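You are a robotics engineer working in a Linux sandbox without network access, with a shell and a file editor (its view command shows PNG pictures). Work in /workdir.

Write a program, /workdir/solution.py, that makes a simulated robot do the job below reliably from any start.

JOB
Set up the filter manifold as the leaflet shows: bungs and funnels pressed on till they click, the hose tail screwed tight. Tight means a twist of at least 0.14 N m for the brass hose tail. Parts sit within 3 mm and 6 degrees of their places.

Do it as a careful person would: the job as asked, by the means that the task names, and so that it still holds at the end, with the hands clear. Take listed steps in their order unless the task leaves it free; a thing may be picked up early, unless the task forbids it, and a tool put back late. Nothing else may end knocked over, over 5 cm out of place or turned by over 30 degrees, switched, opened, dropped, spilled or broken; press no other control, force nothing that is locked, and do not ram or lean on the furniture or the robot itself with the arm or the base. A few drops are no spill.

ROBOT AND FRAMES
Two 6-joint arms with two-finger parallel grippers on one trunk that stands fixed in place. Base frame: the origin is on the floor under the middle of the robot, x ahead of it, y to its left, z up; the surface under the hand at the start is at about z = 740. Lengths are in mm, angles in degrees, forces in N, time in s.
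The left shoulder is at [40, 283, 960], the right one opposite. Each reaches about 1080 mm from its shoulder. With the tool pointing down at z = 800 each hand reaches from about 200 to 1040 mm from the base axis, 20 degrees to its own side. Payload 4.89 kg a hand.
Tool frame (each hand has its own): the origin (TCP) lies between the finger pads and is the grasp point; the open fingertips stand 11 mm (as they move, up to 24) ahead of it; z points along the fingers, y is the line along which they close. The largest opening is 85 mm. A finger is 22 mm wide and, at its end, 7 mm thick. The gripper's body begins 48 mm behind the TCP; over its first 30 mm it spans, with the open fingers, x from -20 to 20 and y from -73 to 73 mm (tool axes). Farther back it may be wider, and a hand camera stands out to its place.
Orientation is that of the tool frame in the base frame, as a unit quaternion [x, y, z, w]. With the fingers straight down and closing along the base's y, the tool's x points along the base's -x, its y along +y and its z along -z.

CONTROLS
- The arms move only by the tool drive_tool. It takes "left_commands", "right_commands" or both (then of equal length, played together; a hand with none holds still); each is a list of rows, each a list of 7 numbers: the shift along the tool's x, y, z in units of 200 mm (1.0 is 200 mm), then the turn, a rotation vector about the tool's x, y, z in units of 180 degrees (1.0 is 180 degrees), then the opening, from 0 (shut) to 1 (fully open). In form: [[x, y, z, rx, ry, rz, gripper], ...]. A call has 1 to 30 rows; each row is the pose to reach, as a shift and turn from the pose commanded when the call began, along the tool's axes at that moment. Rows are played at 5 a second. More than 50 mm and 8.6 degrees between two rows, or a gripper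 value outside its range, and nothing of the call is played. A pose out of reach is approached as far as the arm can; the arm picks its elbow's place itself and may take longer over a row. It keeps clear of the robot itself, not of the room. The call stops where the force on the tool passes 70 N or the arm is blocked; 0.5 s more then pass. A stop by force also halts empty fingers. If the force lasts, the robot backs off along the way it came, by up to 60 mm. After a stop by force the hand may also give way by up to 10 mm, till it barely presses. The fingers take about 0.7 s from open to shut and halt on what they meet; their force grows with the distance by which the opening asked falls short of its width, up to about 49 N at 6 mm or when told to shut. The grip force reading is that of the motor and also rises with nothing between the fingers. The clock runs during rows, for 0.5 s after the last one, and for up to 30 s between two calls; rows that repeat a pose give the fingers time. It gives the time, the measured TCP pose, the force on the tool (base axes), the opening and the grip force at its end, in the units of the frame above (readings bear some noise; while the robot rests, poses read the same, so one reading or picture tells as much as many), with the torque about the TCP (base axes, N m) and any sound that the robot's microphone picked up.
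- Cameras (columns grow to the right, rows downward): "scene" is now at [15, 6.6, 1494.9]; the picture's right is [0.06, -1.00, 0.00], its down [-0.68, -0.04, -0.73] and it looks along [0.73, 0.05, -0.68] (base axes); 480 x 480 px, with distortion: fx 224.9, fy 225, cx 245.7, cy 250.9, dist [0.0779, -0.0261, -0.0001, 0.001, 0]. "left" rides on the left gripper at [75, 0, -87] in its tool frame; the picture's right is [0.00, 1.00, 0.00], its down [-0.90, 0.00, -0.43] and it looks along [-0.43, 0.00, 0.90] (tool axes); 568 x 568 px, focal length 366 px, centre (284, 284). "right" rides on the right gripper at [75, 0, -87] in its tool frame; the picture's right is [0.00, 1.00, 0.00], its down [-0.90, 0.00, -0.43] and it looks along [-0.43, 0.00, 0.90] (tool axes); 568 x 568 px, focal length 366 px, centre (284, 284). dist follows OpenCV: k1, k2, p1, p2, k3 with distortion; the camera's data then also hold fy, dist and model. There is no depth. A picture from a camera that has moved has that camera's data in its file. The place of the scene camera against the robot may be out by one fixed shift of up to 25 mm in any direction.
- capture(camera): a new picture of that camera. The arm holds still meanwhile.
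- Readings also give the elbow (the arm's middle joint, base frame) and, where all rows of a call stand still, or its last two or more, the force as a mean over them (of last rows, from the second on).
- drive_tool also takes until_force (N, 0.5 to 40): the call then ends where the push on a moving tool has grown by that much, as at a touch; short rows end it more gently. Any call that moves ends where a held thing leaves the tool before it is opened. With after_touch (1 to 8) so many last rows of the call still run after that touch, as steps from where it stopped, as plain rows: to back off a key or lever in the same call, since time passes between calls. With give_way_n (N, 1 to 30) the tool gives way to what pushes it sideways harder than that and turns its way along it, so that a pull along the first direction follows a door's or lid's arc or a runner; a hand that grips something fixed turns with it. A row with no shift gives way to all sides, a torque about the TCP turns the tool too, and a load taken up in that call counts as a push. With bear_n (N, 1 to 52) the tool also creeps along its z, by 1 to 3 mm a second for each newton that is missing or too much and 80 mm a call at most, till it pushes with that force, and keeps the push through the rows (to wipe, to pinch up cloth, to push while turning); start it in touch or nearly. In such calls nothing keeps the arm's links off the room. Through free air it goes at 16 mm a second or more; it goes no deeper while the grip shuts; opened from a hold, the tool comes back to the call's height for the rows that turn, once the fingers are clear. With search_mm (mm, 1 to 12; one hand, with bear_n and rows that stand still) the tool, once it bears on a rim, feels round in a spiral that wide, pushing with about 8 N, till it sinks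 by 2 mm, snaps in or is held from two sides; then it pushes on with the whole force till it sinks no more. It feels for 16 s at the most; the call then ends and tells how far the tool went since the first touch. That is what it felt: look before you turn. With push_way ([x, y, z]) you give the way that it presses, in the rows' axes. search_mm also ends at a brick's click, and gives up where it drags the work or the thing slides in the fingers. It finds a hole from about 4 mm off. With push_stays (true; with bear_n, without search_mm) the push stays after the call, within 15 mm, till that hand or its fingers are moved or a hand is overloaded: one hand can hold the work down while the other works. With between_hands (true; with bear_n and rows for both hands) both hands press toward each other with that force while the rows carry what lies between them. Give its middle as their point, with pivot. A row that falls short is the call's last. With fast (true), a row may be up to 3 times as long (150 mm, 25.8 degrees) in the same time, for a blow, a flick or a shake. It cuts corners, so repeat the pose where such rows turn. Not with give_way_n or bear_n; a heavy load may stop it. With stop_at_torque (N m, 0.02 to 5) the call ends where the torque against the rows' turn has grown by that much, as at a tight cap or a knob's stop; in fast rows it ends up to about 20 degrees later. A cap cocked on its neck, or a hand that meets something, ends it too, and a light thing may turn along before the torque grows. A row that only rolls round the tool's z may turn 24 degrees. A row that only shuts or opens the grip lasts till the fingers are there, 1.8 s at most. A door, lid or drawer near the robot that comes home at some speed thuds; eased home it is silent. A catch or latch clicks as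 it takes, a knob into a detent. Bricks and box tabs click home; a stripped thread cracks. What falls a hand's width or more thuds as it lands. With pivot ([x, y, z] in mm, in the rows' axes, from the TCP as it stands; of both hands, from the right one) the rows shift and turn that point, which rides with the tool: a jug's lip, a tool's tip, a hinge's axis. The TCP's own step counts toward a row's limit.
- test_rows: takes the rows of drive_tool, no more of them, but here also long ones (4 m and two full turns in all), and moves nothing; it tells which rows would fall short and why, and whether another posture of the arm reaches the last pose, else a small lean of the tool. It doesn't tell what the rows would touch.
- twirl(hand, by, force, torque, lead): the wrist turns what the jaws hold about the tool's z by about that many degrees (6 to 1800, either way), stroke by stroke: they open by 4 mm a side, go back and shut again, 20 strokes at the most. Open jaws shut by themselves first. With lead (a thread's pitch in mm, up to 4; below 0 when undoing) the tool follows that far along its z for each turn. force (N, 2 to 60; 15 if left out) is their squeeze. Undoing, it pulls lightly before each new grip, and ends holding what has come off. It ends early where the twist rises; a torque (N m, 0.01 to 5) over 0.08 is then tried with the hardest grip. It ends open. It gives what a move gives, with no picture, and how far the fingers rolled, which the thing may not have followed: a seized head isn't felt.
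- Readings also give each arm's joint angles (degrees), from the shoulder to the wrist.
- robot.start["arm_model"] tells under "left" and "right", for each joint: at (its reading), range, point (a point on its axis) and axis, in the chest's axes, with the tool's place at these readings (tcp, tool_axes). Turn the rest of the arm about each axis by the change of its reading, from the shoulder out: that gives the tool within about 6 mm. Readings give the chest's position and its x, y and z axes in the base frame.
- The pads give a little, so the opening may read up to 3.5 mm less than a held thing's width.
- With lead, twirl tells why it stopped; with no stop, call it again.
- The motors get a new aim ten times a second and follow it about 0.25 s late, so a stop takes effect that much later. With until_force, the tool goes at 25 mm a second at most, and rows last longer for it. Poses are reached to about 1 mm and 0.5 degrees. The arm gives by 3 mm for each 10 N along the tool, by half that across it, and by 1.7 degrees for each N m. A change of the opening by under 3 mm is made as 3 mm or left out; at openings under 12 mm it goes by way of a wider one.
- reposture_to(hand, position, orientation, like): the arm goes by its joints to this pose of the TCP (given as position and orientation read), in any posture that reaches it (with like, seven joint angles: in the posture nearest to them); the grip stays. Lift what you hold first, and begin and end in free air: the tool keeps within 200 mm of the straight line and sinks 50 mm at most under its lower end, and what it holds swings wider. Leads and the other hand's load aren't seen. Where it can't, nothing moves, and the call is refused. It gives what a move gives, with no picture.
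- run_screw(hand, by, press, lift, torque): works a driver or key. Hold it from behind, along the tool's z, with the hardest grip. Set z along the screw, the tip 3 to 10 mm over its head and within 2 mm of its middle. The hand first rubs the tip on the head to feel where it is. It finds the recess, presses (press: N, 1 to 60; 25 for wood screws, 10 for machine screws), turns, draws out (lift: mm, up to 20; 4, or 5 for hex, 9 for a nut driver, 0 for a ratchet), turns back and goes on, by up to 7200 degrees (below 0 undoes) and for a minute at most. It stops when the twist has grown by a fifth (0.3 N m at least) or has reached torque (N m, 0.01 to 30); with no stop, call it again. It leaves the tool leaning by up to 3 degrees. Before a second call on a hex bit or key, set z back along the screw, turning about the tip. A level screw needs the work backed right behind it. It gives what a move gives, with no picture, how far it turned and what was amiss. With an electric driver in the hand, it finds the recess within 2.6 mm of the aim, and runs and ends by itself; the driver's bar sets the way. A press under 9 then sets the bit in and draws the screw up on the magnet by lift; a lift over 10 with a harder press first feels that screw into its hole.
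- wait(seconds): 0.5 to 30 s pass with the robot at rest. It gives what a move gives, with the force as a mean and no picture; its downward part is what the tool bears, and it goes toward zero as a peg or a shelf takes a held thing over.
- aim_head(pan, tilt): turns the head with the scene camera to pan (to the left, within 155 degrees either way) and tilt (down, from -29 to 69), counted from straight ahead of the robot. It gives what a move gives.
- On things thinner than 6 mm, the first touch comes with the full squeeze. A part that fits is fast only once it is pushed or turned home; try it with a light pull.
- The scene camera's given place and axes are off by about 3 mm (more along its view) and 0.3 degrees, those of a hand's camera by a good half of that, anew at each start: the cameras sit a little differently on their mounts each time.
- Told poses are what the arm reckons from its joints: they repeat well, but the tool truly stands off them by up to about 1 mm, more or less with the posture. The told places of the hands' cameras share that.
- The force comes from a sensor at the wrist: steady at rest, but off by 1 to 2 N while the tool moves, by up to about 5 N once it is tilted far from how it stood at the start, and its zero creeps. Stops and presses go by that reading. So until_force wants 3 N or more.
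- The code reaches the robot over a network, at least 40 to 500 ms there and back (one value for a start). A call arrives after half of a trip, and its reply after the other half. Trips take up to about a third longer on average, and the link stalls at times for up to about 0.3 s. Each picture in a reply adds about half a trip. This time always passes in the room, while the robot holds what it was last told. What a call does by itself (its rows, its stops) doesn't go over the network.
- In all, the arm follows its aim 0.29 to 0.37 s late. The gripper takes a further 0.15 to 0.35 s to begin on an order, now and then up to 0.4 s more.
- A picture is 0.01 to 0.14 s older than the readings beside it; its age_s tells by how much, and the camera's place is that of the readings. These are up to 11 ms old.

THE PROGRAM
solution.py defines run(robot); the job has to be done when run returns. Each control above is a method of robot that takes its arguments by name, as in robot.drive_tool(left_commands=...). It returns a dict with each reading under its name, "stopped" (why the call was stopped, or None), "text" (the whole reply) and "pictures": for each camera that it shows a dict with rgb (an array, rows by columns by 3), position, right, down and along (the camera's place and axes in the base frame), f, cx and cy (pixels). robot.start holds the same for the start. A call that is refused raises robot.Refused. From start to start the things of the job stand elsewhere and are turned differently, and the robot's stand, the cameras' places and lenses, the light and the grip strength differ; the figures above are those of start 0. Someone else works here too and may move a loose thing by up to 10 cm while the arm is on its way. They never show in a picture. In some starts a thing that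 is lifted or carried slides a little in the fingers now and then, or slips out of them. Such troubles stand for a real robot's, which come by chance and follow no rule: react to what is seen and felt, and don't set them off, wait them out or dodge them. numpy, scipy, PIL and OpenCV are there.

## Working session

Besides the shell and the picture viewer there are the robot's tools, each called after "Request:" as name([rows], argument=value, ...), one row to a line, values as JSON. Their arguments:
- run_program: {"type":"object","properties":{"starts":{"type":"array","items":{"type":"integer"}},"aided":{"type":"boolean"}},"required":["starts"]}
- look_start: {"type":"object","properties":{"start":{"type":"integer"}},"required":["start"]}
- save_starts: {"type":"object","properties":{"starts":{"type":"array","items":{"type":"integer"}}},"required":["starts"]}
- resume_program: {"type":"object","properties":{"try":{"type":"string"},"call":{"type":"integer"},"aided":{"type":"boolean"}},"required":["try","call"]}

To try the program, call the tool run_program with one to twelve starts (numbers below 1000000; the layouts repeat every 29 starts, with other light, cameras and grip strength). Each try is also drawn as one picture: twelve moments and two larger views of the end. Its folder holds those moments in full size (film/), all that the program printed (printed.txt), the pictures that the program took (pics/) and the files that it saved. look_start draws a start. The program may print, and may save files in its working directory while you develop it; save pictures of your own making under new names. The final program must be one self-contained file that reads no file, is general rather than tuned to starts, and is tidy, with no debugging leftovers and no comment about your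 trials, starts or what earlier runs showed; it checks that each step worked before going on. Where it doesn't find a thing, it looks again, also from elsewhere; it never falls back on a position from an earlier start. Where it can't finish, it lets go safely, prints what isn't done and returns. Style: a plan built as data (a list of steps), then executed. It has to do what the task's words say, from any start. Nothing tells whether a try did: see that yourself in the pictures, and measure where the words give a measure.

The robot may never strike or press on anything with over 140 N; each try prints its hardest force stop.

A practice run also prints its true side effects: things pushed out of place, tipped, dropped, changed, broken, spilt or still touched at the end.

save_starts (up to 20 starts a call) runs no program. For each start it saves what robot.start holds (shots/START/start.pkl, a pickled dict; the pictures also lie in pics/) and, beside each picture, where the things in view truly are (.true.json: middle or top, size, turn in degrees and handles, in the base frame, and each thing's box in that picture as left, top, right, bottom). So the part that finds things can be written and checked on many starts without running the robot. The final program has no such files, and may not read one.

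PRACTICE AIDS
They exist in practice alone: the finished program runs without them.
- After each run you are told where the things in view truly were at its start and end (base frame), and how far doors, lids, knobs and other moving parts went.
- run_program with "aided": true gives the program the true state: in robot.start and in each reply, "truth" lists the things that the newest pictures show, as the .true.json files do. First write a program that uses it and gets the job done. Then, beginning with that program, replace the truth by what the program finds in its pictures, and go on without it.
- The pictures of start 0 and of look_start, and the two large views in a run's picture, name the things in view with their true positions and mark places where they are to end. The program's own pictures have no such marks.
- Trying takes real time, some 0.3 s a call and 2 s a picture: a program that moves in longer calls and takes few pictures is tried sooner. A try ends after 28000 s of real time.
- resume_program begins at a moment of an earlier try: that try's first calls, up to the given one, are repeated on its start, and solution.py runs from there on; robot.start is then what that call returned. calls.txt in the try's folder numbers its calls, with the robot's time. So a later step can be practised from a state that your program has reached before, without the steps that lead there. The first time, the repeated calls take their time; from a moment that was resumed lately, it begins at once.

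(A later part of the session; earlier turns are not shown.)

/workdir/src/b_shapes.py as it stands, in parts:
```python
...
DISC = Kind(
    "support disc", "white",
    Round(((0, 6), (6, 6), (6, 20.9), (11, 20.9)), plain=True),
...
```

```bash
cd /workdir && awk '$1>=440 && $1<=475' runs/022_start86/log.txt | grep -v "view<\|<view\|PICTURE\|park" | cut -c1-200 | head -24; for s in 81 91 92 93 94 95; do echo "## $s"; grep "settle\|pick support disc.*False\|!!!!! Trouble the supp\|seated.*disc\| load .*true 1[0-9][0-9]" runs/022_start$s/log.txt | cut -c1-175 | sed 's/  */ /g; s/support disc//' | head -13; done
```

```text
 440  881.1    l move<pick<carry 2  [830.8 503.  841.6  19.9  -0.1  -0.1] F [-0.4, -0.4, -0.9] o 41.6 g 61.9  
 441  886.7    l move<travel<insert 22  [833.  186.3 906.6 -10.    0.1  -0.2] F [-0.7, -0.4, -0.5] o 40.8 g 61.8  
 442  887.6    l move<travel<insert 1  [854.6 174.  906.3 -10.    0.1  -0.2] F [-0.7, -0.2, 0.0] o 40.8 g 62.3  
 443  887.6       load sup 0.78 n 0 ch [ 0.5 -0.9 -4.4  0.   0.   0.4] True ERR [-0.4 -1.4 -0.9] tilt 0.6 true 0
 443  887.6       manifold True sup 0.58 n 1334 ch [-0.1  0.5  0.   0.   0.   0.1] ERR [-1.2 -0.7] -0.0
 443  887.6       seat sup 0.66 n 209 ch [-0.   0.2  0.   0.   0.   0. ]
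 443  887.6       lower to [854.  176.  882.7 -10.1  -0.5  -0.1]
 444  889.5    l move<lower<insert 3  [854.3 176.  893.9 -10.6  -0.4   0.2] F [-0.8, -0.3, -0.1] o 40.8 g 62.2  
 445  891.3    l feel<lower<insert 4 {'until_force': 7} [853.6 175.9 881.8 -10.   -0.4  -0.3] F [-0.8, 0.2, 1.3] o 40.8 g 62.3 the force on the tool changed by as much 
 445  891.3       lowered: off [-0.4 -0.1 -0.9  0.1  0.1 -0.2]
 446  893.1    l set_opening<withdraw<carry 3  [853.6 175.9 881.8 -10.   -0.4  -0.3] F [-0.9, -0.3, 0.1] o 64.5 g 0.0  
 447  894.2    l withdraw<carry 2  [854.1 175.7 951.2 -10.   -0.4  -0.3] F [-0.9, -0.7, -0.7] o 64.5 g 0.1  
 448  894.2       manifold True sup 0.58 n 1263 ch [ 0.2  0.1  0.   0.   0.  -0. ] ERR [-1.1 -0.7] -0.0
 448  894.2       seated True sup 0.96 n 0 ch [-0.9  0.4  0.4  0.   0.   0.3] support disc True ERR [-0.1 -1.4 -0.5] tilt 0.0 true 0
 448  894.2 ===== support disc 105.0
 448  894.2 --- pick support disc [762.2 189.6 745.5] [ 0.  0. -1.] left 6.2 [756.1 196.8 763.8 130.   32.1 -38.3] [680.2 315.  766.2  -0.   51.    0. ] False
 449  902.7    l move<travel<approach 22  [721.2 238.1 850.6 130.3  32.2 -38.1] F [-0.4, 0.4, -0.4] o 64.5 g 0.0  
 450  903.8    l move<travel<approach 2  [721.1 238.1 809.8 130.2  32.1 -38.1] F [-0.1, 1.0, 0.1] o 64.5 g 0.0  
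 451  903.8       confirm support disc [760.7 188.  745.5] True sup 0.76 n 0 ch [-0.   0.  -0.1  0.   0.   0. ] ERR [-1.3  0.   0.5] tilt 180.0 true 180
 452  908.1    l feel<approach<carry 15 {'until_force': 8} [754.1 195.3 763.8 130.2  32.1 -38.1] F [-0.5, 0.8, 0.1] o 64.5 g 0.0  
 453  908.1       confirm support disc [760.6 188.4 745.5] True sup 0.84 n 0 ch [-0.1  0.4  0.2  0.   0.   0. ] ERR [-1.4  0.4  0.5] tilt 180.0 true 180
 454  910.3    l set_opening<pick<carry 3  [754.1 195.4 763.8 130.2  32.1 -38.1] F [-0.6, 0.4, 0.1] o 41.3 g 62.6  
 455  910.3       note sup 0.83 n 127 ch [-0.2 -0.4  0.1 -0.1 -0.1  0. ] at [-8.2  0.4 19.6] ERR [-1.9 -0.3  0.6] tilt 179.9 true 180
 456  911.7    l move<pick<carry 2  [754.4 195.6 808.4 130.2  32.  -38.1] F [-0.2, 0.5, -0.9] o 41.3 g 63.4  
## 81
 185 399.9 settle filter base True [940.4 336.7 765. ] propped False score 0.86 ERR [-0.6 -1.3 0. ] tilt 180.0 true 180
 194 431.2 load sup 0.61 n 0 ch [-0.1 -0.2 -0.2 0. 0. 0.3] True ERR [ 0.2 -1.7 0.6] tilt 179.5 true 180
 307 605.4 settle filter base True [818.5 62. 758. ] propped False score 1.00 ERR [-0.5 -1. 1. ] tilt 56.0 true 56
 355 699.2 seated False sup 0.83 n 0 ch [-1.1 0.2 -0.5 0. 0. 0.4]  False ERR [ 69.6 -201.1 81.5] tilt 0.0 true 0
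 385 743.2 settle  True [918.8 544.5 776.5] propped False score 1.11 ERR [-0.2 -1.5 0.5] tilt 0.0 true 0
 391 756.9 settle  True [847.6 521.6 777.1] propped True score 1.04 ERR [-0.4 -1.4 1.1] tilt 7.8 true 0
 397 771.3 settle  True [776.3 498.2 776.5] propped False score 1.06 ERR [ 0.3 -1.8 0.5] tilt 0.0 true 0
 412 800.7 seated False sup 0.82 n 0 ch [-1. 0.1 -1. 0. 0. 0.5]  False 
 442 848.3 settle  True [918.8 544.6 776.5] propped False score 1.03 
 448 859.9 settle  True [776.4 498.4 776.5] propped False score 1.09 
 454 871.4 settle  True [1054.9 454.2 745.5] propped False score 0.94 
 468 900.1 seated True sup 0.94 n 0 ch [-0.5 0.2 0.7 0. 0. 0.9]  True 
 483 923.9 seated True sup 0.95 n 0 ch [-0.1 -0. 0.3 0. 0. 0.8]  True 
## 91
 232 515.4 settle filter base True [641.5 133.8 765. ] propped False score 0.85 ERR [ 0.5 -0.2 0. ] tilt 180.0 true 180
 314 669.7 seated False sup 0.77 n 0 ch [ 0.4 0.2 -2.1 0. 0. 0.3]  False ERR [ 10.2 -200.3 81.5] tilt 0.0 true 0
 362 754.2 settle  True [765.1 445.4 776.5] propped False score 1.05 ERR [0.1 0.4 0.5] tilt 0.0 true 0
 368 767.0 settle  True [690.4 445.5 776.5] propped False score 1.01 ERR [0.4 0.5 0.5] tilt 0.0 true 0
 374 780.3 settle  True [615.4 445.6 776.5] propped False score 1.01 ERR [0.4 0.6 0.5] tilt 0.0 true 0
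 389 807.2 seated False sup 0.77 n 0 ch [ 0.4 0.2 -2.1 0. 0. 0.1]  False ERR [-66.7 -15.4 105.5] tilt 0.0 true 161
 437 895.7 settle  True [690.6 445.3 776.5] propped False score 1.00 ERR [ 0.6 0.3 -0.5] tilt 0.0 true 0
 443 909.2 settle  True [615.3 445.4 776.5] propped False score 1.03 ERR [0.3 0.4 0.5] tilt 0.0 true 0
 449 923.1 settle  True [767.1 260.1 753.1] propped True score 1.03 ERR [0.1 0.1 1.1] tilt 160.0 true 161
 449 923.1 --- pick  [767.1 260.1 753.1] [-0.1 0.3 -0.9] left 6.2 [772.6 262.6 772.8 75.7 -21.3 -29.4] [530.2 65. 766.2 -0. 51. 0. ] False
 460 952.7 !!!!! Trouble the  cannot be set down as planned
 470 973.2 seated False sup 0.80 n 0 ch [ 0.4 0.2 -1.8 0. 0. 0.1]  False 
 518 1056.9 settle  True [690.7 445.4 776.5] propped False score 1.00 
## 92
 400 867.8 seated True sup 0.95 n 0 ch [-0.9 1. 0.4 0. 0. 0.1]  True ERR [ 2.9 -0.7 -0.5] tilt 0.0 true 0
 414 896.2 seated True sup 0.97 n 0 ch [-0.5 -0.1 0.7 0. 0. 0.4]  True ERR [ 1.9 0.3 -0.5] tilt 0.0 true 0
 429 925.0 seated True sup 0.98 n 0 ch [-0. 0.8 1.1 0. 0. 0.2]  True 
 431 928.4 seated True sup 0.97 n 0 ch [-0.2 -0.1 1.1 0. 0. 0.4]  True 
 433 931.6 seated False sup 0.75 n 0 ch [-0.3 0.1 -2.2 0. 0. 1.8]  False 
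 490 1051.6 --- pick  [796.1 -1.4 745.5] [ 0. 0. -1.] right 6.2 [787.6 -1.4 764.2 -0. 0. 0. ] [567. -87.9 764.2 20. 0. 0. ] False
 499 1070.9 load sup 0.66 n 0 ch [ 0.4 -0. -1.2 0. 0. 1.4] True ERR [ 1.2 -0.7 0.1] tilt 179.8 true 180
 504 1078.4 --- pick  [574.4 -84.8 745.5] [-0. 0. -1.] right 6.2 [577.9 -76.1 763.8 67.9 -18.8 -46.3] [611. 51. 766.2 45. 36.1 36.1] False
 513 1097.2 !!!!! Trouble the  cannot be set down as planned
 523 1119.0 seated True sup 0.92 n 0 ch [-0.4 0.5 0.3 0. 0. 0.6]  True ERR [ 0.1 -1.2 -0.5] tilt 0.0 true 0
 525 1121.3 seated True sup 0.98 n 0 ch [-0.2 -0.3 0.6 0. 0. 1. ]  True ERR [-0.3 -0.2 -0.5] tilt 0.0 true 0
 527 1123.7 seated False sup 0.79 n 0 ch [-0.2 -0.3 -1.8 0. 0. 1. ]  False ERR [ 1.4 -105.4 -0.5] tilt 0.0 true 0
 585 1241.9 --- pick  [624.8 65.3 745.5] [ 0. 0. -1.] right 6.2 [616.6 60.6 763.8 30. 43.3 25. ] [550. 34.8 766.2 90. -0. -51. ] False
## 93
 67 136.0 settle hose tail True [938.4 72.2 749.5] propped False score 0.68 
 254 545.2 seated False sup 0.83 n 0 ch [ 0.3 0.4 -1.9 0. 0. 0.1]  False ERR [ 90.4 55.2 112.5] tilt 0.0 true 180
 284 591.7 settle  True [814.2 444.6 776.5] propped False score 1.02 ERR [-0.8 -0.4 0.5] tilt 0.0 true 0
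 290 603.4 settle  True [739.1 444.6 776.5] propped False score 1.03 ERR [-0.9 -0.4 0.5] tilt 0.0 true 0
 304 630.4 seated True sup 0.95 n 0 ch [-0.4 0.2 1.2 0. 0. 0.3]  True ERR [-0.3 -1. -0.5] tilt 0.0 true 0
 318 652.2 seated True sup 0.96 n 0 ch [-0.4 -0.2 1.1 0. 0. 0.4]  True ERR [-0.7 -0.7 -0.5] tilt 0.0 true 0
 320 655.2 --- pick  [658.8 188.5 745.5] [ 0. 0. -1.] left 6.2 [649.5 190.1 763.8 -10. 49.2 -8.7] [625. 70.2 766.2 -90. 0. 51. ] False
 337 679.4 seated True sup 0.98 n 0 ch [0.3 0.2 0.9 0. 0. 0.1]  True 
 339 681.5 seated True sup 0.97 n 0 ch [ 0.2 -0.3 1.3 0. 0. 0.1]  True 
 341 683.4 seated False sup 0.79 n 0 ch [-0.5 0. -2.1 0. 0. 0.7]  False 
 362 719.0 --- pick  [658.2 188. 745.5] [ 0. 0. -1.] right 6.2 [651. 181.9 763.8 40. 38.3 32.1] [589. 26. 766.2 -45. -36.1 36.1] False
 392 767.0 seated True sup 0.96 n 0 ch [-0.6 -0.1 0.2 0. 0. 0.4]  True ERR [ 0.8 1. -0.5] tilt 0.0 true 0
## 94
 273 558.2 settle filter base True [686.1 435.6 765. ] propped False score 0.87 ERR [ 1.1 -0.4 0. ] tilt 0.0 true 0
 279 576.4 settle filter base True [670.9 359.5 758. ] propped False score 0.98 ERR [ 0.9 -0.5 1. ] tilt 56.0 true 55
 368 738.3 seated False sup 0.84 n 0 ch [-0.7 0.6 -0.4 0. 0. 0.6]  False ERR [ -59.5 -198.7 81.5] tilt 0.0 true 0
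 398 787.9 settle  True [840.5 452.2 776.5] propped False score 1.11 ERR [0.5 0.2 0.5] tilt 0.0 true 0
 404 799.9 settle  True [914. 437.7 776.5] propped False score 1.12 ERR [ 1. -0.3 0.5] tilt 0.0 true 0
 410 811.7 settle  True [987.4 422.5 776.5] propped False score 1.09 ERR [ 0.4 -0.5 0.5] tilt 0.0 true 0
 425 839.3 seated False sup 0.86 n 0 ch [-0.7 0.5 -0.2 0. 0. 0.5]  False ERR [ 91.4 -50.7 112.5] tilt 0.0 true 180
 455 886.4 settle  True [913.7 437.7 776.5] propped False score 1.09 ERR [ 0.7 -0.3 0.5] tilt 0.0 true 0
 461 897.4 settle  True [987.4 422.5 776.5] propped False score 1.08 ERR [ 0.4 -0.5 0.5] tilt 0.0 true 0
 467 908.8 settle  True [763.1 289.7 745.5] propped False score 1.02 ERR [ 1.1 -0.3 0.5] tilt 180.0 true 180
 481 938.0 seated True sup 0.96 n 0 ch [-0.3 0.4 0.8 0. 0. 0.5]  True ERR [ 1.2 -1.1 -0.5] tilt 0.0 true 0
 495 962.6 seated True sup 0.97 n 0 ch [-0.7 -0.3 0.6 0. 0. 0.3]  True ERR [ 1. -0.5 -0.5] tilt 0.0 true 0
 495 962.6 --- pick  [763.1 289.7 745.5] [-0. 0. -1.] left 6.2 [753.6 290.3 763.8 -3.3 49.9 -2.9] [700. 384.8 766.2 90. -0. -51. ] False
## 95
 179 392.1 settle filter base True [786.6 326.5 785.3] propped True score 1.02 ERR [-0.4 -0.5 1.3] tilt 55.4 true 55
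 237 505.2 seated False sup 0.82 n 0 ch [ 0.4 0.3 -2.4 0. 0. 0.2]  False 
 267 553.2 settle  True [741.6 393.1 776.5] propped False score 1.06 
 273 564.0 settle  True [666.8 392.4 776.5] propped False score 1.02 
 279 575.0 settle  True [830.7 217.2 745.5] propped False score 1.01 
 293 603.5 seated True sup 0.90 n 0 ch [ 0.1 0.3 -0.1 0. 0. 1.4]  True 
 307 625.2 seated True sup 0.98 n 0 ch [ 0.3 0.2 -0.3 0. 0. 0.1]  True 
 309 627.1 seated False sup 0.80 n 0 ch [-0.3 0.1 -2.5 0. 0. 1.3]  False 
 337 674.4 settle  True [830.8 217.3 745.5] propped False score 1.00 
 337 674.4 --- pick  [830.8 217.3 745.5] [-0. 0. -1.] left 6.2 [838.3 213.3 764.2 -27.5 0. 0. ] [608.4 188.5 764.2 -10. 0. -0. ] False
 351 706.1 --- pick  [600.2 190.8 745.5] [ 0. 0. -1.] left 6.2 [601.2 181.4 763.8 -83.4 -5.7 49.7] [580.2 190. 766.2 -0. 51. 0. ] False
 360 724.6 !!!!! Trouble the  cannot be set down as planned
 370 739.4 seated True sup 0.99 n 0 ch [ 0.4 0.2 -0. 0. 0. 0.1]  True 
```

```bash
cd /workdir && awk '$1>=800 && $1<=832' runs/022_start92/log.txt | grep -v "PICTURE" | cut -c1-190 | sed 's/  */ /g' | tail -22; grep -n "thud" runs/022_start92/log.txt | cut -c1-150
```

```text
 801 1668.2 r move<travel<view 5 [ 839.4 -317.6 1070.2 45.2 -0. -7.5] F [0.0, -0.4, -1.2] o 85.2 g 0.1 
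 803 1671.3 r move<travel<view 6 [ 811.8 -57.2 1067.7 45.1 5.2 -7.7] F [0.1, -0.5, -0.9] o 85.2 g 0.1 
 805 1673.7 r move<travel<view 5 [ 626.5 -57.4 1068.2 45.1 -9.8 -7.5] F [0.5, -1.0, -1.4] o 85.2 g 0.0 
 807 1682.7 r move<travel<park 15 [ 378.6 -638.5 1079.6 -0.3 0. 0. ] F [0.1, -0.7, -0.6] o 85.2 g 0.1 
 808 1685.6 l move<travel<view 9 [ 727.5 483.2 1066.1 45.1 -10.2 -6.9] F [0.5, -0.2, 0.4] o 85.2 g 0.0 
 810 1688.8 l move<travel<view 5 [ 909.4 483.8 1067. 44.9 4.7 -7.8] F [0.8, -0.4, 0.7] o 85.2 g 0.0 
 812 1691.2 l move<travel<view 5 [ 911.4 265.4 1062.5 45.2 5. -14.7] F [1.5, 0.1, 0.8] o 85.2 g 0.2 
 814 1694.5 l move<travel<view 5 [ 728. 222.3 1067.8 45.2 -9.8 -7.7] F [0.5, 0.0, 1.0] o 85.2 g 0.1 
 816 1698.5 l move<travel<park 13 [ 380.9 640.4 1078.8 -0.1 -0. -0.3] F [1.2, -0.6, 0.5] o 85.2 g 0.1 
 817 1701.8 r move<travel<view 12 [ 726.5 -261.8 1068.7 -45. -10.3 7.4] F [0.5, -1.5, -0.5] o 85.2 g 0.0 
 819 1704.3 r move<travel<view 5 [ 910.8 -262.7 1066.8 -44.8 4.8 7.8] F [0.4, -0.8, -0.6] o 85.2 g 0.0 
 821 1706.7 r move<travel<view 5 [ 882.9 -44.7 1055.2 -45. 9.9 14.8] F [0.2, -0.9, -0.3] o 85.2 g 0.0 
 823 1708.9 r move<travel<view 4 [ 727.2 -3.3 1067.8 -45.1 -9.5 7.7] F [0.5, -1.7, -1.0] o 85.2 g 0.1 
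 825 1739.2 r move<travel<view 8 [ 487.4 -194.8 900.6 -0.2 -15.2 0. ] F [0.4, -1.3, -0.9] o 85.2 g 0.1 
 827 1741.2 r move<travel<view 3 [ 405.4 -242.8 901. -0.2 -15.1 0.3] F [0.3, -1.0, -1.0] o 85.2 g 0.1 
 829 1744.1 r move<travel<view 3 [ 487.9 -289.6 901.1 0.2 -15.1 -0.1] F [0.2, -1.1, -1.0] o 85.2 g 0.0 
 830 1744.1 settle funnel False [ 406.7 -243. 774. ] propped False score 0.51 ERR [-324.3 -287. -110. ] tilt 0.0 true 0
 830 1744.1 !!!!! Trouble the cameras cannot get a view of a place
 830 1744.1 +++ recover
 831 1764.0 r set_opening<withdraw<free_hand 3 [ 487.9 -289.7 901.1 0.2 -15.1 -0. ] F [0.3, -1.4, -0.9] o 85.2 g 0.1 
 832 1765.3 r withdraw<free_hand<recover 2 [ 505.5 -289.8 968.8 0.2 -15.1 -0. ] F [0.5, -1.7, -0.9] o 85.2 g 0.1 
46:  40   96.5    r move<travel<stage 5  [ 654.  -188.7  846.6  -20.4  -28.2   22.1] F [-0.4, -1.7, 0.1] o 24.8 g 0.0  {'heard': 'thud'}
48:  41   97.9    r move<travel<stage 2  [ 653.8 -188.7  846.9  -20.5  -28.2   22.3] F [0.0, -1.9, 0.3] o 24.8 g 0.0  {'heard': 'thud'}
569: 422  916.2    l move<travel<insert 22  [735.5 -61.5 906.4 -28.7   0.    0.1] F [0.2, -0.4, 0.2] o 56.1 g 0.0  {'heard': 'thud'}
```

```bash
cd /workdir && wc -l src/* && cat src/a_geometry.py src/b_shapes.py
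```

```text
  165 src/a_geometry.py
  281 src/b_shapes.py
  203 src/c_vision.py
  289 src/d_finding.py
  169 src/e_bench.py
  260 src/f_planning.py
  161 src/g_arm.py
  437 src/h_job.py
 1965 total
"""Sets up the filter manifold: hose tail, bungs, bases, support discs, funnels and lids.

Lengths are in mm, angles in degrees, forces in N. A tool pose is the 6-vector
(x, y, z, yaw, lean to x, lean to y); the leans are zero with the fingers straight down.
"""
from contextlib import suppress
from dataclasses import dataclass, field
from functools import cached_property
from itertools import product

import cv2
import numpy as np
from scipy.sparse.csgraph import dijkstra
from scipy.spatial.transform import Rotation

TABLE = 740.0
UP = np.array([0.0, 0.0, 1.0])


class Trouble(Exception):
    """A step did not work out and may be tried again."""


class GivingUp(Exception):
    """A step cannot be done."""


# ---------------------------------------------------------------- geometry

def unit(v):
    return v / np.maximum(np.linalg.norm(v, axis=-1, keepdims=True), 1e-9)


def wrap(angle):
    return (angle + 180.0) % 360.0 - 180.0


def heading(angle):
    angle = np.radians(angle)
    return np.stack([np.cos(angle), np.sin(angle), np.zeros_like(angle)], -1)


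def bearing(v):
    return np.degrees(np.arctan2(v[..., 1], v[..., 0]))


def angle_between(a, b):
    return np.degrees(np.arccos(np.clip(np.sum(a * b, -1), -1, 1)))


def elevation_of(v):
    return 90.0 - angle_between(unit(v), UP)


def turn(rotation_vector):
    return Rotation.from_rotvec(rotation_vector, degrees=True).as_matrix()


def cross_axes(axis):
    """Two unit vectors square to an axis; the first one is level."""
    first = np.cross(UP, axis) if abs(axis[2]) < 0.999 else np.cross(axis, [1.0, 0.0, 0.0])
    first = unit(first)
    return first, np.cross(axis, first)


def tool_axes(pose):
    """Rotation matrices (columns: the tool's x, y, z) of one pose or many."""
    pose = np.asarray(pose, float)
    flat = pose.reshape(-1, 6)
    ahead = heading(flat[:, 3])
    upright = np.stack([-ahead, np.cross(UP, ahead), np.broadcast_to(-UP, ahead.shape)], -1)
    return (turn(flat[:, [5, 4, 3]] * [1, -1, 0]) @ upright).reshape(pose.shape[:-1] + (3, 3))


def pose_of(position, axes):
    flat = axes.reshape(-1, 3, 3)
    lean = heading(bearing(flat[:, :, 2])) * angle_between(flat[:, :, 2], -UP)[:, None]
    upright = turn(np.cross(UP, lean)) @ flat
    angles = np.c_[bearing(-upright[:, :, 0]), lean[:, :2]].reshape(axes.shape[:-2] + (3,))
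    return np.concatenate([np.broadcast_to(position, angles.shape), angles], -1)


def shifted(pose, by):
    by = np.asarray(by, float)
    return pose + np.concatenate([by, np.zeros_like(by)], -1)


def backed(pose, distance):
    """The pose drawn back along its own fingers."""
    return shifted(pose, -distance * tool_axes(pose)[..., 2])


def lean_of(pose):
    return np.hypot(pose[..., 4], pose[..., 5])


# ---------------------------------------------------------------- the arms

SIDE = {"left": 1.0, "right": -1.0}
UPPER_ARM, FOREARM, WRIST_OFFSET, WRIST_LINK, HAND_LENGTH = 425.0, 392.0, 133.5, 100.0, 242.0
CAMERA_PLACE = np.array([75.0, 0.0, -87.0])
OPEN = 85.0


def shoulder(hand):
    return np.array([60.0, 420.0 * SIDE[hand], 960.0])


def posture(hand, poses):
    """Inverse kinematics with the elbow up, for many poses at once."""
    axes = tool_axes(poses)
    x, z = axes[..., 0], axes[..., 2]
    wrist = poses[..., :3] - HAND_LENGTH * z
    out = wrist - shoulder(hand)
    radius = np.maximum(np.hypot(out[..., 0], out[..., 1]), WRIST_OFFSET + 1)
    swing = bearing(out) + SIDE[hand] * np.degrees(np.arcsin(WRIST_OFFSET / radius))
    ahead = heading(swing)
    across = np.cross(UP, ahead)
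    link = unit(np.cross(z, across))
    knuckle = wrist - WRIST_LINK * link
    run = np.sum((knuckle - shoulder(hand)) * ahead, -1)
    rise = knuckle[..., 2] - shoulder(hand)[2]
    span = np.hypot(run, rise)
    lift = np.arctan2(rise, run) + np.arccos(
        np.clip((span ** 2 + UPPER_ARM ** 2 - FOREARM ** 2) / (2 * span * UPPER_ARM), -1, 1))
    elbow = shoulder(hand) + UPPER_ARM * (ahead * np.cos(lift)[..., None] + UP * np.sin(lift)[..., None])
    roll = np.degrees(np.arctan2(np.sum(np.cross(x, -link) * z, -1), np.sum(-link * x, -1)))
    spare = np.minimum.reduce([UPPER_ARM + FOREARM - 3.0 - span, run - 230.0, 3.0 * (171.0 - np.abs(roll)),
                               200.0 * (0.85 - np.abs(np.sum(z * across, -1)))])
    return dict(spare=spare, swing=swing, roll=roll, wrist=wrist, knuckle=knuckle, elbow=elbow,
                outward=SIDE[hand] * across, axes=axes)


def fingertip(opening):
    """How far the fingertips stand ahead of the TCP."""
    return np.interp(opening, [16, 29, 41, 52, 65, 75, 85], [24.2, 23.4, 22.1, 20.3, 17.4, 14.5, 11.0])


def hand_balls(opening):
    """The gripper as balls (x, y, z, radius) in the tool frame."""
    tip, half = fingertip(opening), opening / 2
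    knee = np.array([np.interp(opening, [0, 85], [54, 66]), np.interp(opening, [0, 85], [-62, -86])])
    heel = np.array([half + 21.0, tip - 50.0])
    balls = [(81, 0, -98, 21), (58, 0, -112, 9), (-42, 0, -101, 26), (0, 0, -78, 30), (0, 0, -120, 40),
             (0, 0, -160, 40), (0, 0, -205, 40), (0, 0, -265, 46)]
    for s in (-1, 1):
        balls += [(x, s * (half + 3.7), tip - 3.5, 3.9) for x in (-7.5, 0, 7.5)]
        balls += [(x, s * (half + 7.0), tip - back, 7.0) for x in (-4.5, 4.5) for back in (13, 23, 33)]
        for share in (0.0, 0.5, 1.0):
            y, z = heel + share * (knee - heel)
            balls += [(x, s * y, z, 11.5) for x in (-8, 8)]
        balls.append((0, s * 30.0, -80, 20))
    return np.array(balls, float)


def hand_bars(opening):
    """The gripper as its camera sees it: bars (from (y, z), to (y, z), thickness, width) in the tool frame."""
    tip, half = fingertip(opening), opening / 2
    knee = (np.interp(opening, [0, 85], [56, 68]), np.interp(opening, [0, 85], [-62, -88]))
    finger = [((half + 3.8, tip - 38), (half + 3.8, tip + 0.3), 8.4, 22.6),
              ((half + 10, tip - 40), (half + 10, tip - 6), 9, 15),
              ((half + 1, tip - 48), (half + 31, tip - 45), 17, 27),
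              ((13, -81), (half + 9, tip - 43), 15, 39), (knee, (half + 25, tip - 46), 15, 24)]
    return [((-30, -70), (30, -70), 44, 26)] + [((s * a[0], a[1]), (s * b[0], b[1]), thickness, width)
                                                for s in (-1, 1) for a, b, thickness, width in finger]


# ---------------------------------------------------------------- shapes

@dataclass(frozen=True)
class Round:
    """A solid of revolution about its own z, which starts at its foot."""
    outline: tuple        # (height, radius) from the foot up
    bore: tuple = ()      # the same for a hole along its axis
    rings: tuple = ()     # further circles that show as lines
    nut: float = 0.0      # hexagonal up to this height, with corners on the x axis
    plain: bool = False   # so white all over that only its silhouette shows

    @property
    def length(self):
        return self.outline[-1][0]

    @property
    def bound(self):
        return np.hypot(self.length / 2, max(r for _, r in self.outline)), np.array([0, 0, self.length / 2])

    def holds(self, q):
        off_axis = np.hypot(q[..., 0], q[..., 1])
        if self.nut:
            off_flat = np.radians(bearing(q) % 60.0 - 30.0)
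            off_axis = np.where(q[..., 2] < self.nut, off_axis * np.cos(off_flat) / np.cos(np.pi / 6), off_axis)
        inside = (q[..., 2] > 0.05) & (q[..., 2] < self.length - 0.05) & (off_axis < radius_at(self.outline, q[..., 2]) - 0.1)
        return inside & (off_axis > radius_at(self.bore, q[..., 2]) + 0.1) if self.bore else inside

    def edges(self, eye, spacing):
        """Points and tangents of the circles and of the outline seen from the eye."""
        found = []
        for height, radius in self.outline + self.bore + self.rings:
            if self.nut and height <= self.nut and radius == self.outline[0][1]:
                corners = radius * heading(np.arange(0.0, 361.0, 60.0)) + height * UP
                found += [segment(a, b, spacing) for a, b in zip(corners, corners[1:])]
                found += [segment(a, a + self.nut * UP, spacing) for a in corners[1:] if height == 0]
            else:
                out = heading(np.linspace(0, 360, max(8, int(2 * np.pi * radius / spacing)), endpoint=False))
                points = radius * out + height * UP
                shown = ~(self.plain & self.holds(points + 2 * unit(points - eye)))
                found.append((points[shown], np.cross(UP, out[shown])))
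        for (h0, r0), (h1, r1) in zip(self.outline, self.outline[1:]):
            if h1 - h0 > 2 and h1 > self.nut:
                grazing = (r0 + (r1 - r0) / (h1 - h0) * (eye[2] - h0)) / max(np.hypot(eye[0], eye[1]), 1e-3)
                if abs(grazing) < 1:
                    for out in heading(bearing(eye) + np.degrees(np.arccos(grazing)) * np.array([-1, 1])):
                        found.append(segment(r0 * out + h0 * UP, r1 * out + h1 * UP, spacing))
        return found

    def hulls(self):
        """Convex pieces that make up the solid."""
        pieces = []
        for (h0, r0), (h1, r1) in zip(self.outline, self.outline[1:]):
            if h1 > h0:
                out = heading(np.arange(0.0, 360.0, 60.0 if h1 <= self.nut else 15.0))
                pieces.append(np.vstack([r0 * out + h0 * UP, r1 * out + h1 * UP]))
        return pieces

    def distance(self, q):
        off_axis, nearest = np.hypot(q[..., 0], q[..., 1]), np.inf
        for (h0, r0), (h1, r1) in zip(self.outline, self.outline[1:]):
            if h1 > h0:
                wide = off_axis - np.interp(q[..., 2], (h0, h1), (r0, r1))
                high = np.abs(q[..., 2] - (h0 + h1) / 2) - (h1 - h0) / 2
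                nearest = np.minimum(nearest, np.hypot(np.maximum(wide, 0), np.maximum(high, 0))
                                     + np.minimum(np.maximum(wide, high), 0))
        return nearest


@dataclass(frozen=True)
class Box:
    """A box that stands on the origin of its own frame."""
    size: tuple

    @property
    def bound(self):
        return np.linalg.norm(self.size) / 2, UP * self.size[2] / 2

    def holds(self, q):
        return np.all(np.abs(q - self.bound[1]) < np.array(self.size) / 2 - 0.1, -1)

    def edges(self, eye, spacing):
        corners = self.hulls()[0]
        return [segment(corners[i], corners[i | bit], spacing) for i in range(8) for bit in (1, 2, 4) if not i & bit]

    def hulls(self):
        return [(np.array(list(np.ndindex(2, 2, 2))) - [0.5, 0.5, 0.0]) * self.size]

    def distance(self, q):
        over = np.abs(q - self.bound[1]) - np.array(self.size) / 2
        return np.linalg.norm(np.maximum(over, 0), axis=-1) + np.minimum(over.max(-1), 0)


def radius_at(profile, height):
    heights, radii = np.array(profile, float).T
    return np.interp(height, heights + 1e-4 * np.arange(len(heights)), radii, -1.0, -1.0)


def segment(a, b, spacing):
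    count = max(1, int(np.linalg.norm(b - a) / spacing))
    share = (np.arange(count)[:, None] + 1.0) / (count + 1)
    return a + share * (b - a), np.tile(unit(b - a), (count, 1))


@dataclass(eq=False)
class Body:
    """A shape at a place. The columns of axes are the shape's own x, y and z."""
    shape: object
    origin: np.ndarray
    axes: np.ndarray = field(default_factory=lambda: np.eye(3))

    @property
    def axis(self):
        return self.axes[:, 2]

    @property
    def middle(self):
        return self.to_world(self.shape.bound[1])

    @property
    def corners(self):
        return self.to_world(np.vstack(self.shape.hulls()))

    def to_world(self, q):
        return q @ self.axes.T + self.origin

    def to_own(self, p):
        return (p - self.origin) @ self.axes

    def moved(self, shift, rotation=np.eye(3), pivot=np.zeros(3)):
        return Body(self.shape, pivot + rotation @ (self.origin - pivot) + shift, rotation @ self.axes)

    def spun(self, angle):
        """The body turned about its own axis."""
        return Body(self.shape, self.origin, self.axes @ turn(angle * UP))

    def in_tool(self, pose):
        return self.moved(-pose[:3]).moved(0.0, tool_axes(pose).T)

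    def from_tool(self, pose):
        return self.moved(pose[:3], tool_axes(pose))

    def hides(self, points, eye):
        """Which of the points lie behind this body as seen from the eye."""
        reach = self.shape.bound[0]
        way = unit(eye - points)
        nearest = np.sum((self.middle - points) * way, -1)
        passing = np.linalg.norm(points + nearest[:, None] * way - self.middle, axis=-1)
        close = np.flatnonzero((passing < reach) & (nearest > -reach))
        steps = np.maximum(nearest[close, None] - reach, 0.6) + np.linspace(0, 2 * reach, 70)
        steps = np.minimum(steps, np.linalg.norm(eye - points[close], axis=-1, keepdims=True))
        hidden = np.zeros(len(points), bool)
        hidden[close] = self.shape.holds(self.to_own(points[close, None] + steps[..., None] * way[close, None])).any(1)
        return hidden


def room_at(points, bodies):
    return np.min([body.shape.distance(body.to_own(points)) for body in bodies], 0)


def hand_bodies(opening):
    bodies = []
    for start, end, thickness, width in hand_bars(opening):
        start, end = np.append(0.0, start), np.append(0.0, end)
        x, z = np.array([1.0, 0.0, 0.0]), unit(end - start)
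        box = Box((width, thickness, np.linalg.norm(end - start)))
        bodies.append(Body(box, start, np.stack([x, np.cross(z, x), z], 1)))
    return bodies


# ---------------------------------------------------------------- the parts

CUP = Round(((0, 12.0), (13, 18.5), (36, 18.5)), rings=((36, 14.4),))
CUP_PLACES, CUP_RIM = (-105.0, 0.0, 105.0), 78.0
STUD, STUD_PLACE = Round(((0, 5.0), (10, 5.0))), 185.4
TUBE, END_BLOCK, FOOT = Round(((0, 15.0), (330, 15.0))), Box((24.4, 39, 42.4)), Box((26, 120, 6))
RACK, RACK_SEAT = Box((212, 132, 25)), 31.0
LEAFLET_FOOTPRINT, LEAFLET_FACE, LEAFLET_LEAN = Box((190, 422, 1)), Box((4, 430, 320)), 24.0

STEEP = tuple(range(-35, 36, 5))
ASLANT = tuple(sign * angle for angle in (40, 45, *range(50, 181, 10)) for sign in (-1, 1))


@dataclass(frozen=True)
class Hold:
    """A way to grip a part, with the pads closing across its axis."""
    height: float             # where on the axis, from the foot
    width: float
    bite: float               # how far the fingertips reach past that point
    angles: tuple             # between the fingers and the axis; 0 is from straight above
    floor: float = -np.inf    # the height on the part that the fingertips stay above
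    shut: float = 0.0         # the opening asked for while it is held
    corner: float = 0.0       # how far that point lies from the middle of the pads, toward their lower corners
    keyed: bool = False       # it needs the pads square to a nut


@dataclass(frozen=True)
class Kind:
    name: str
    colour: str
    shape: Round
    rests: tuple              # elevations of its axis in which it can lie on the table
    rights: float             # let go at this elevation, it falls upright
    places: tuple             # where along the manifold it is fitted
    seat: float               # height of its foot over the table when fitted
    entry: float              # how far it goes into or over its seat
    holds: tuple              # the first one is for fitting it, the others are for turning it over
    pressing: Hold = None     # how the fingertips press it till it clicks


TAIL = Kind(
    "hose tail", "amber",
    Round(((0, 13.2), (14, 13.2), (14, 4.8), (19, 4.8), (19, 5.9), (34, 5.7), (40, 4.6)), rings=((40, 2.8),), nut=14),
    rests=(90, 0, -12), rights=68, places=(STUD_PLACE,), seat=48, entry=8.4,
    holds=(Hold(7, 22.5, 4.5, (0,), keyed=True), Hold(31, 11, 3.8, tuple(a for a in STEEP + ASLANT if abs(a) <= 120)),
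           Hold(28, 11, 1, tuple(a for a in ASLANT if abs(a) <= 70)),
           Hold(7, 23, 2, tuple(a for a in ASLANT if 50 <= abs(a) <= 130))))
BUNG = Kind(
    "bung", "red",
    Round(((0, 12), (1.5, 13.9), (12, 13.9), (12, 18.1), (25, 18.1), (26, 17.2)), ((0, 5.3), (24.4, 5.3), (26, 6.9))),
    rests=(90, -90, 20, 0), rights=70, places=CUP_PLACES, seat=66, entry=12,
    holds=(Hold(19, 36, 6, STEEP[1:-1], floor=13, shut=32), Hold(19, 36, 6, ASLANT, shut=32),
           Hold(16, 36, 3, STEEP + ASLANT, shut=32, corner=5)),
    pressing=Hold(26, 12, 0, STEEP, floor=26))
BASE = Kind(
    "filter base", "blue",
    Round(((0, 4.8), (24, 4.8), (24, 11.5), (32, 26), (42, 26), (42, 21.5), (49, 21.5), (50, 20.6)),
          ((30, 6.3), (48.4, 6.3), (50, 7.9))),
    rests=(90, -90, 34, 0), rights=90, places=CUP_PLACES, seat=68, entry=24,
    holds=(Hold(37, 52, 11, STEEP), Hold(37, 52, 11, ASLANT), Hold(37, 52, 3, STEEP + ASLANT)))
DISC = Kind(
    "support disc", "white",
    Round(((0, 6), (6, 6), (6, 20.9), (11, 20.9)), plain=True),
    rests=(90, -90, 68), rights=11, places=CUP_PLACES, seat=112, entry=6,
    holds=(Hold(8.5, 42, 4, STEEP, floor=-1), Hold(8.5, 42, 3, STEEP + ASLANT, corner=6),
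           Hold(6.2, 42, 2.5, tuple(a for a in ASLANT if abs(a) >= 130), corner=8.5)))
DISC_PLATE, DISC_DOTS = 8.5, 3.5
FUNNEL = Kind(
    "funnel", "amber",
    Round(((0, 25.9), (68, 27.9)), ((0, 23), (1, 22), (68, 24.7)), rings=((35, 27), (56, 27.6))),
    rests=(90, -90, 1.7), rights=75, places=CUP_PLACES, seat=110, entry=13,
    holds=(Hold(50, 55, 14, STEEP), Hold(40, 54, 14, ASLANT), Hold(36, 54, 5, ASLANT)),
    pressing=Hold(68, 46, 0, STEEP, floor=68))
LID = Kind(
    "lid", "white",
    Round(((0, 22), (2, 24), (7.8, 24), (7.8, 28.5), (10, 28.5), (10, 8), (26, 8))),
    rests=(90, -90, -52), rights=40, places=CUP_PLACES, seat=171, entry=7,
    holds=(Hold(18, 16, 6, STEEP, floor=11), Hold(9, 57, 2, ASLANT)))
KINDS = (TAIL, BUNG, BASE, DISC, FUNNEL, LID)
SEATS = [(kind, place) for kind in KINDS for place in kind.places]


@dataclass(eq=False)
class Part:
    kind: Kind
    body: Body
    score: float = 1.0        # how well it matched the picture in which it was found
    detail: float = 0.0       # pixels to the millimetre in the closest look at it
    propped: bool = False     # it does not simply rest on the table
    doubtful: bool = False    # how it lies has to be studied before it is taken


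def resting(shape, place, elevation, azimuth, floor=TABLE):
    """The shape at rest on the floor, its middle over the place and its axis raised by the elevation."""
    axes = turn(azimuth * UP) @ turn([0, 90.0 - elevation, 0])
    body = Body(shape, np.zeros(3), axes)
    lowest = body.corners[:, 2].min()
    if shape.nut and abs(elevation) < 45:
        lowest *= np.cos(np.pi / 6)
    return body.moved(np.array([place[0] - body.middle[0], place[1] - body.middle[1], floor - lowest]))


def manifold_bodies(frame, fitted=()):
    """The pieces of the manifold and the parts on it; the middle cup is over the frame's origin, x toward the stud."""
    def piece(shape, u, z=0.0, axes=np.eye(3)):
        return Body(shape, frame.to_world(np.array([u, 0.0, z])), frame.axes @ axes)

    return ([piece(CUP, u, CUP_RIM - CUP.length) for u in CUP_PLACES] + [piece(TUBE, -148.0, 27.3, turn([0, 90, 0]))]
            + [piece(shape, u, z) for u in (-152.0, STUD_PLACE) for shape, z in ((END_BLOCK, 4.0), (FOOT, 3.0))]
            + [piece(STUD, STUD_PLACE, 46.4)] + [piece(kind.shape, place, kind.seat) for kind, place in fitted])
```

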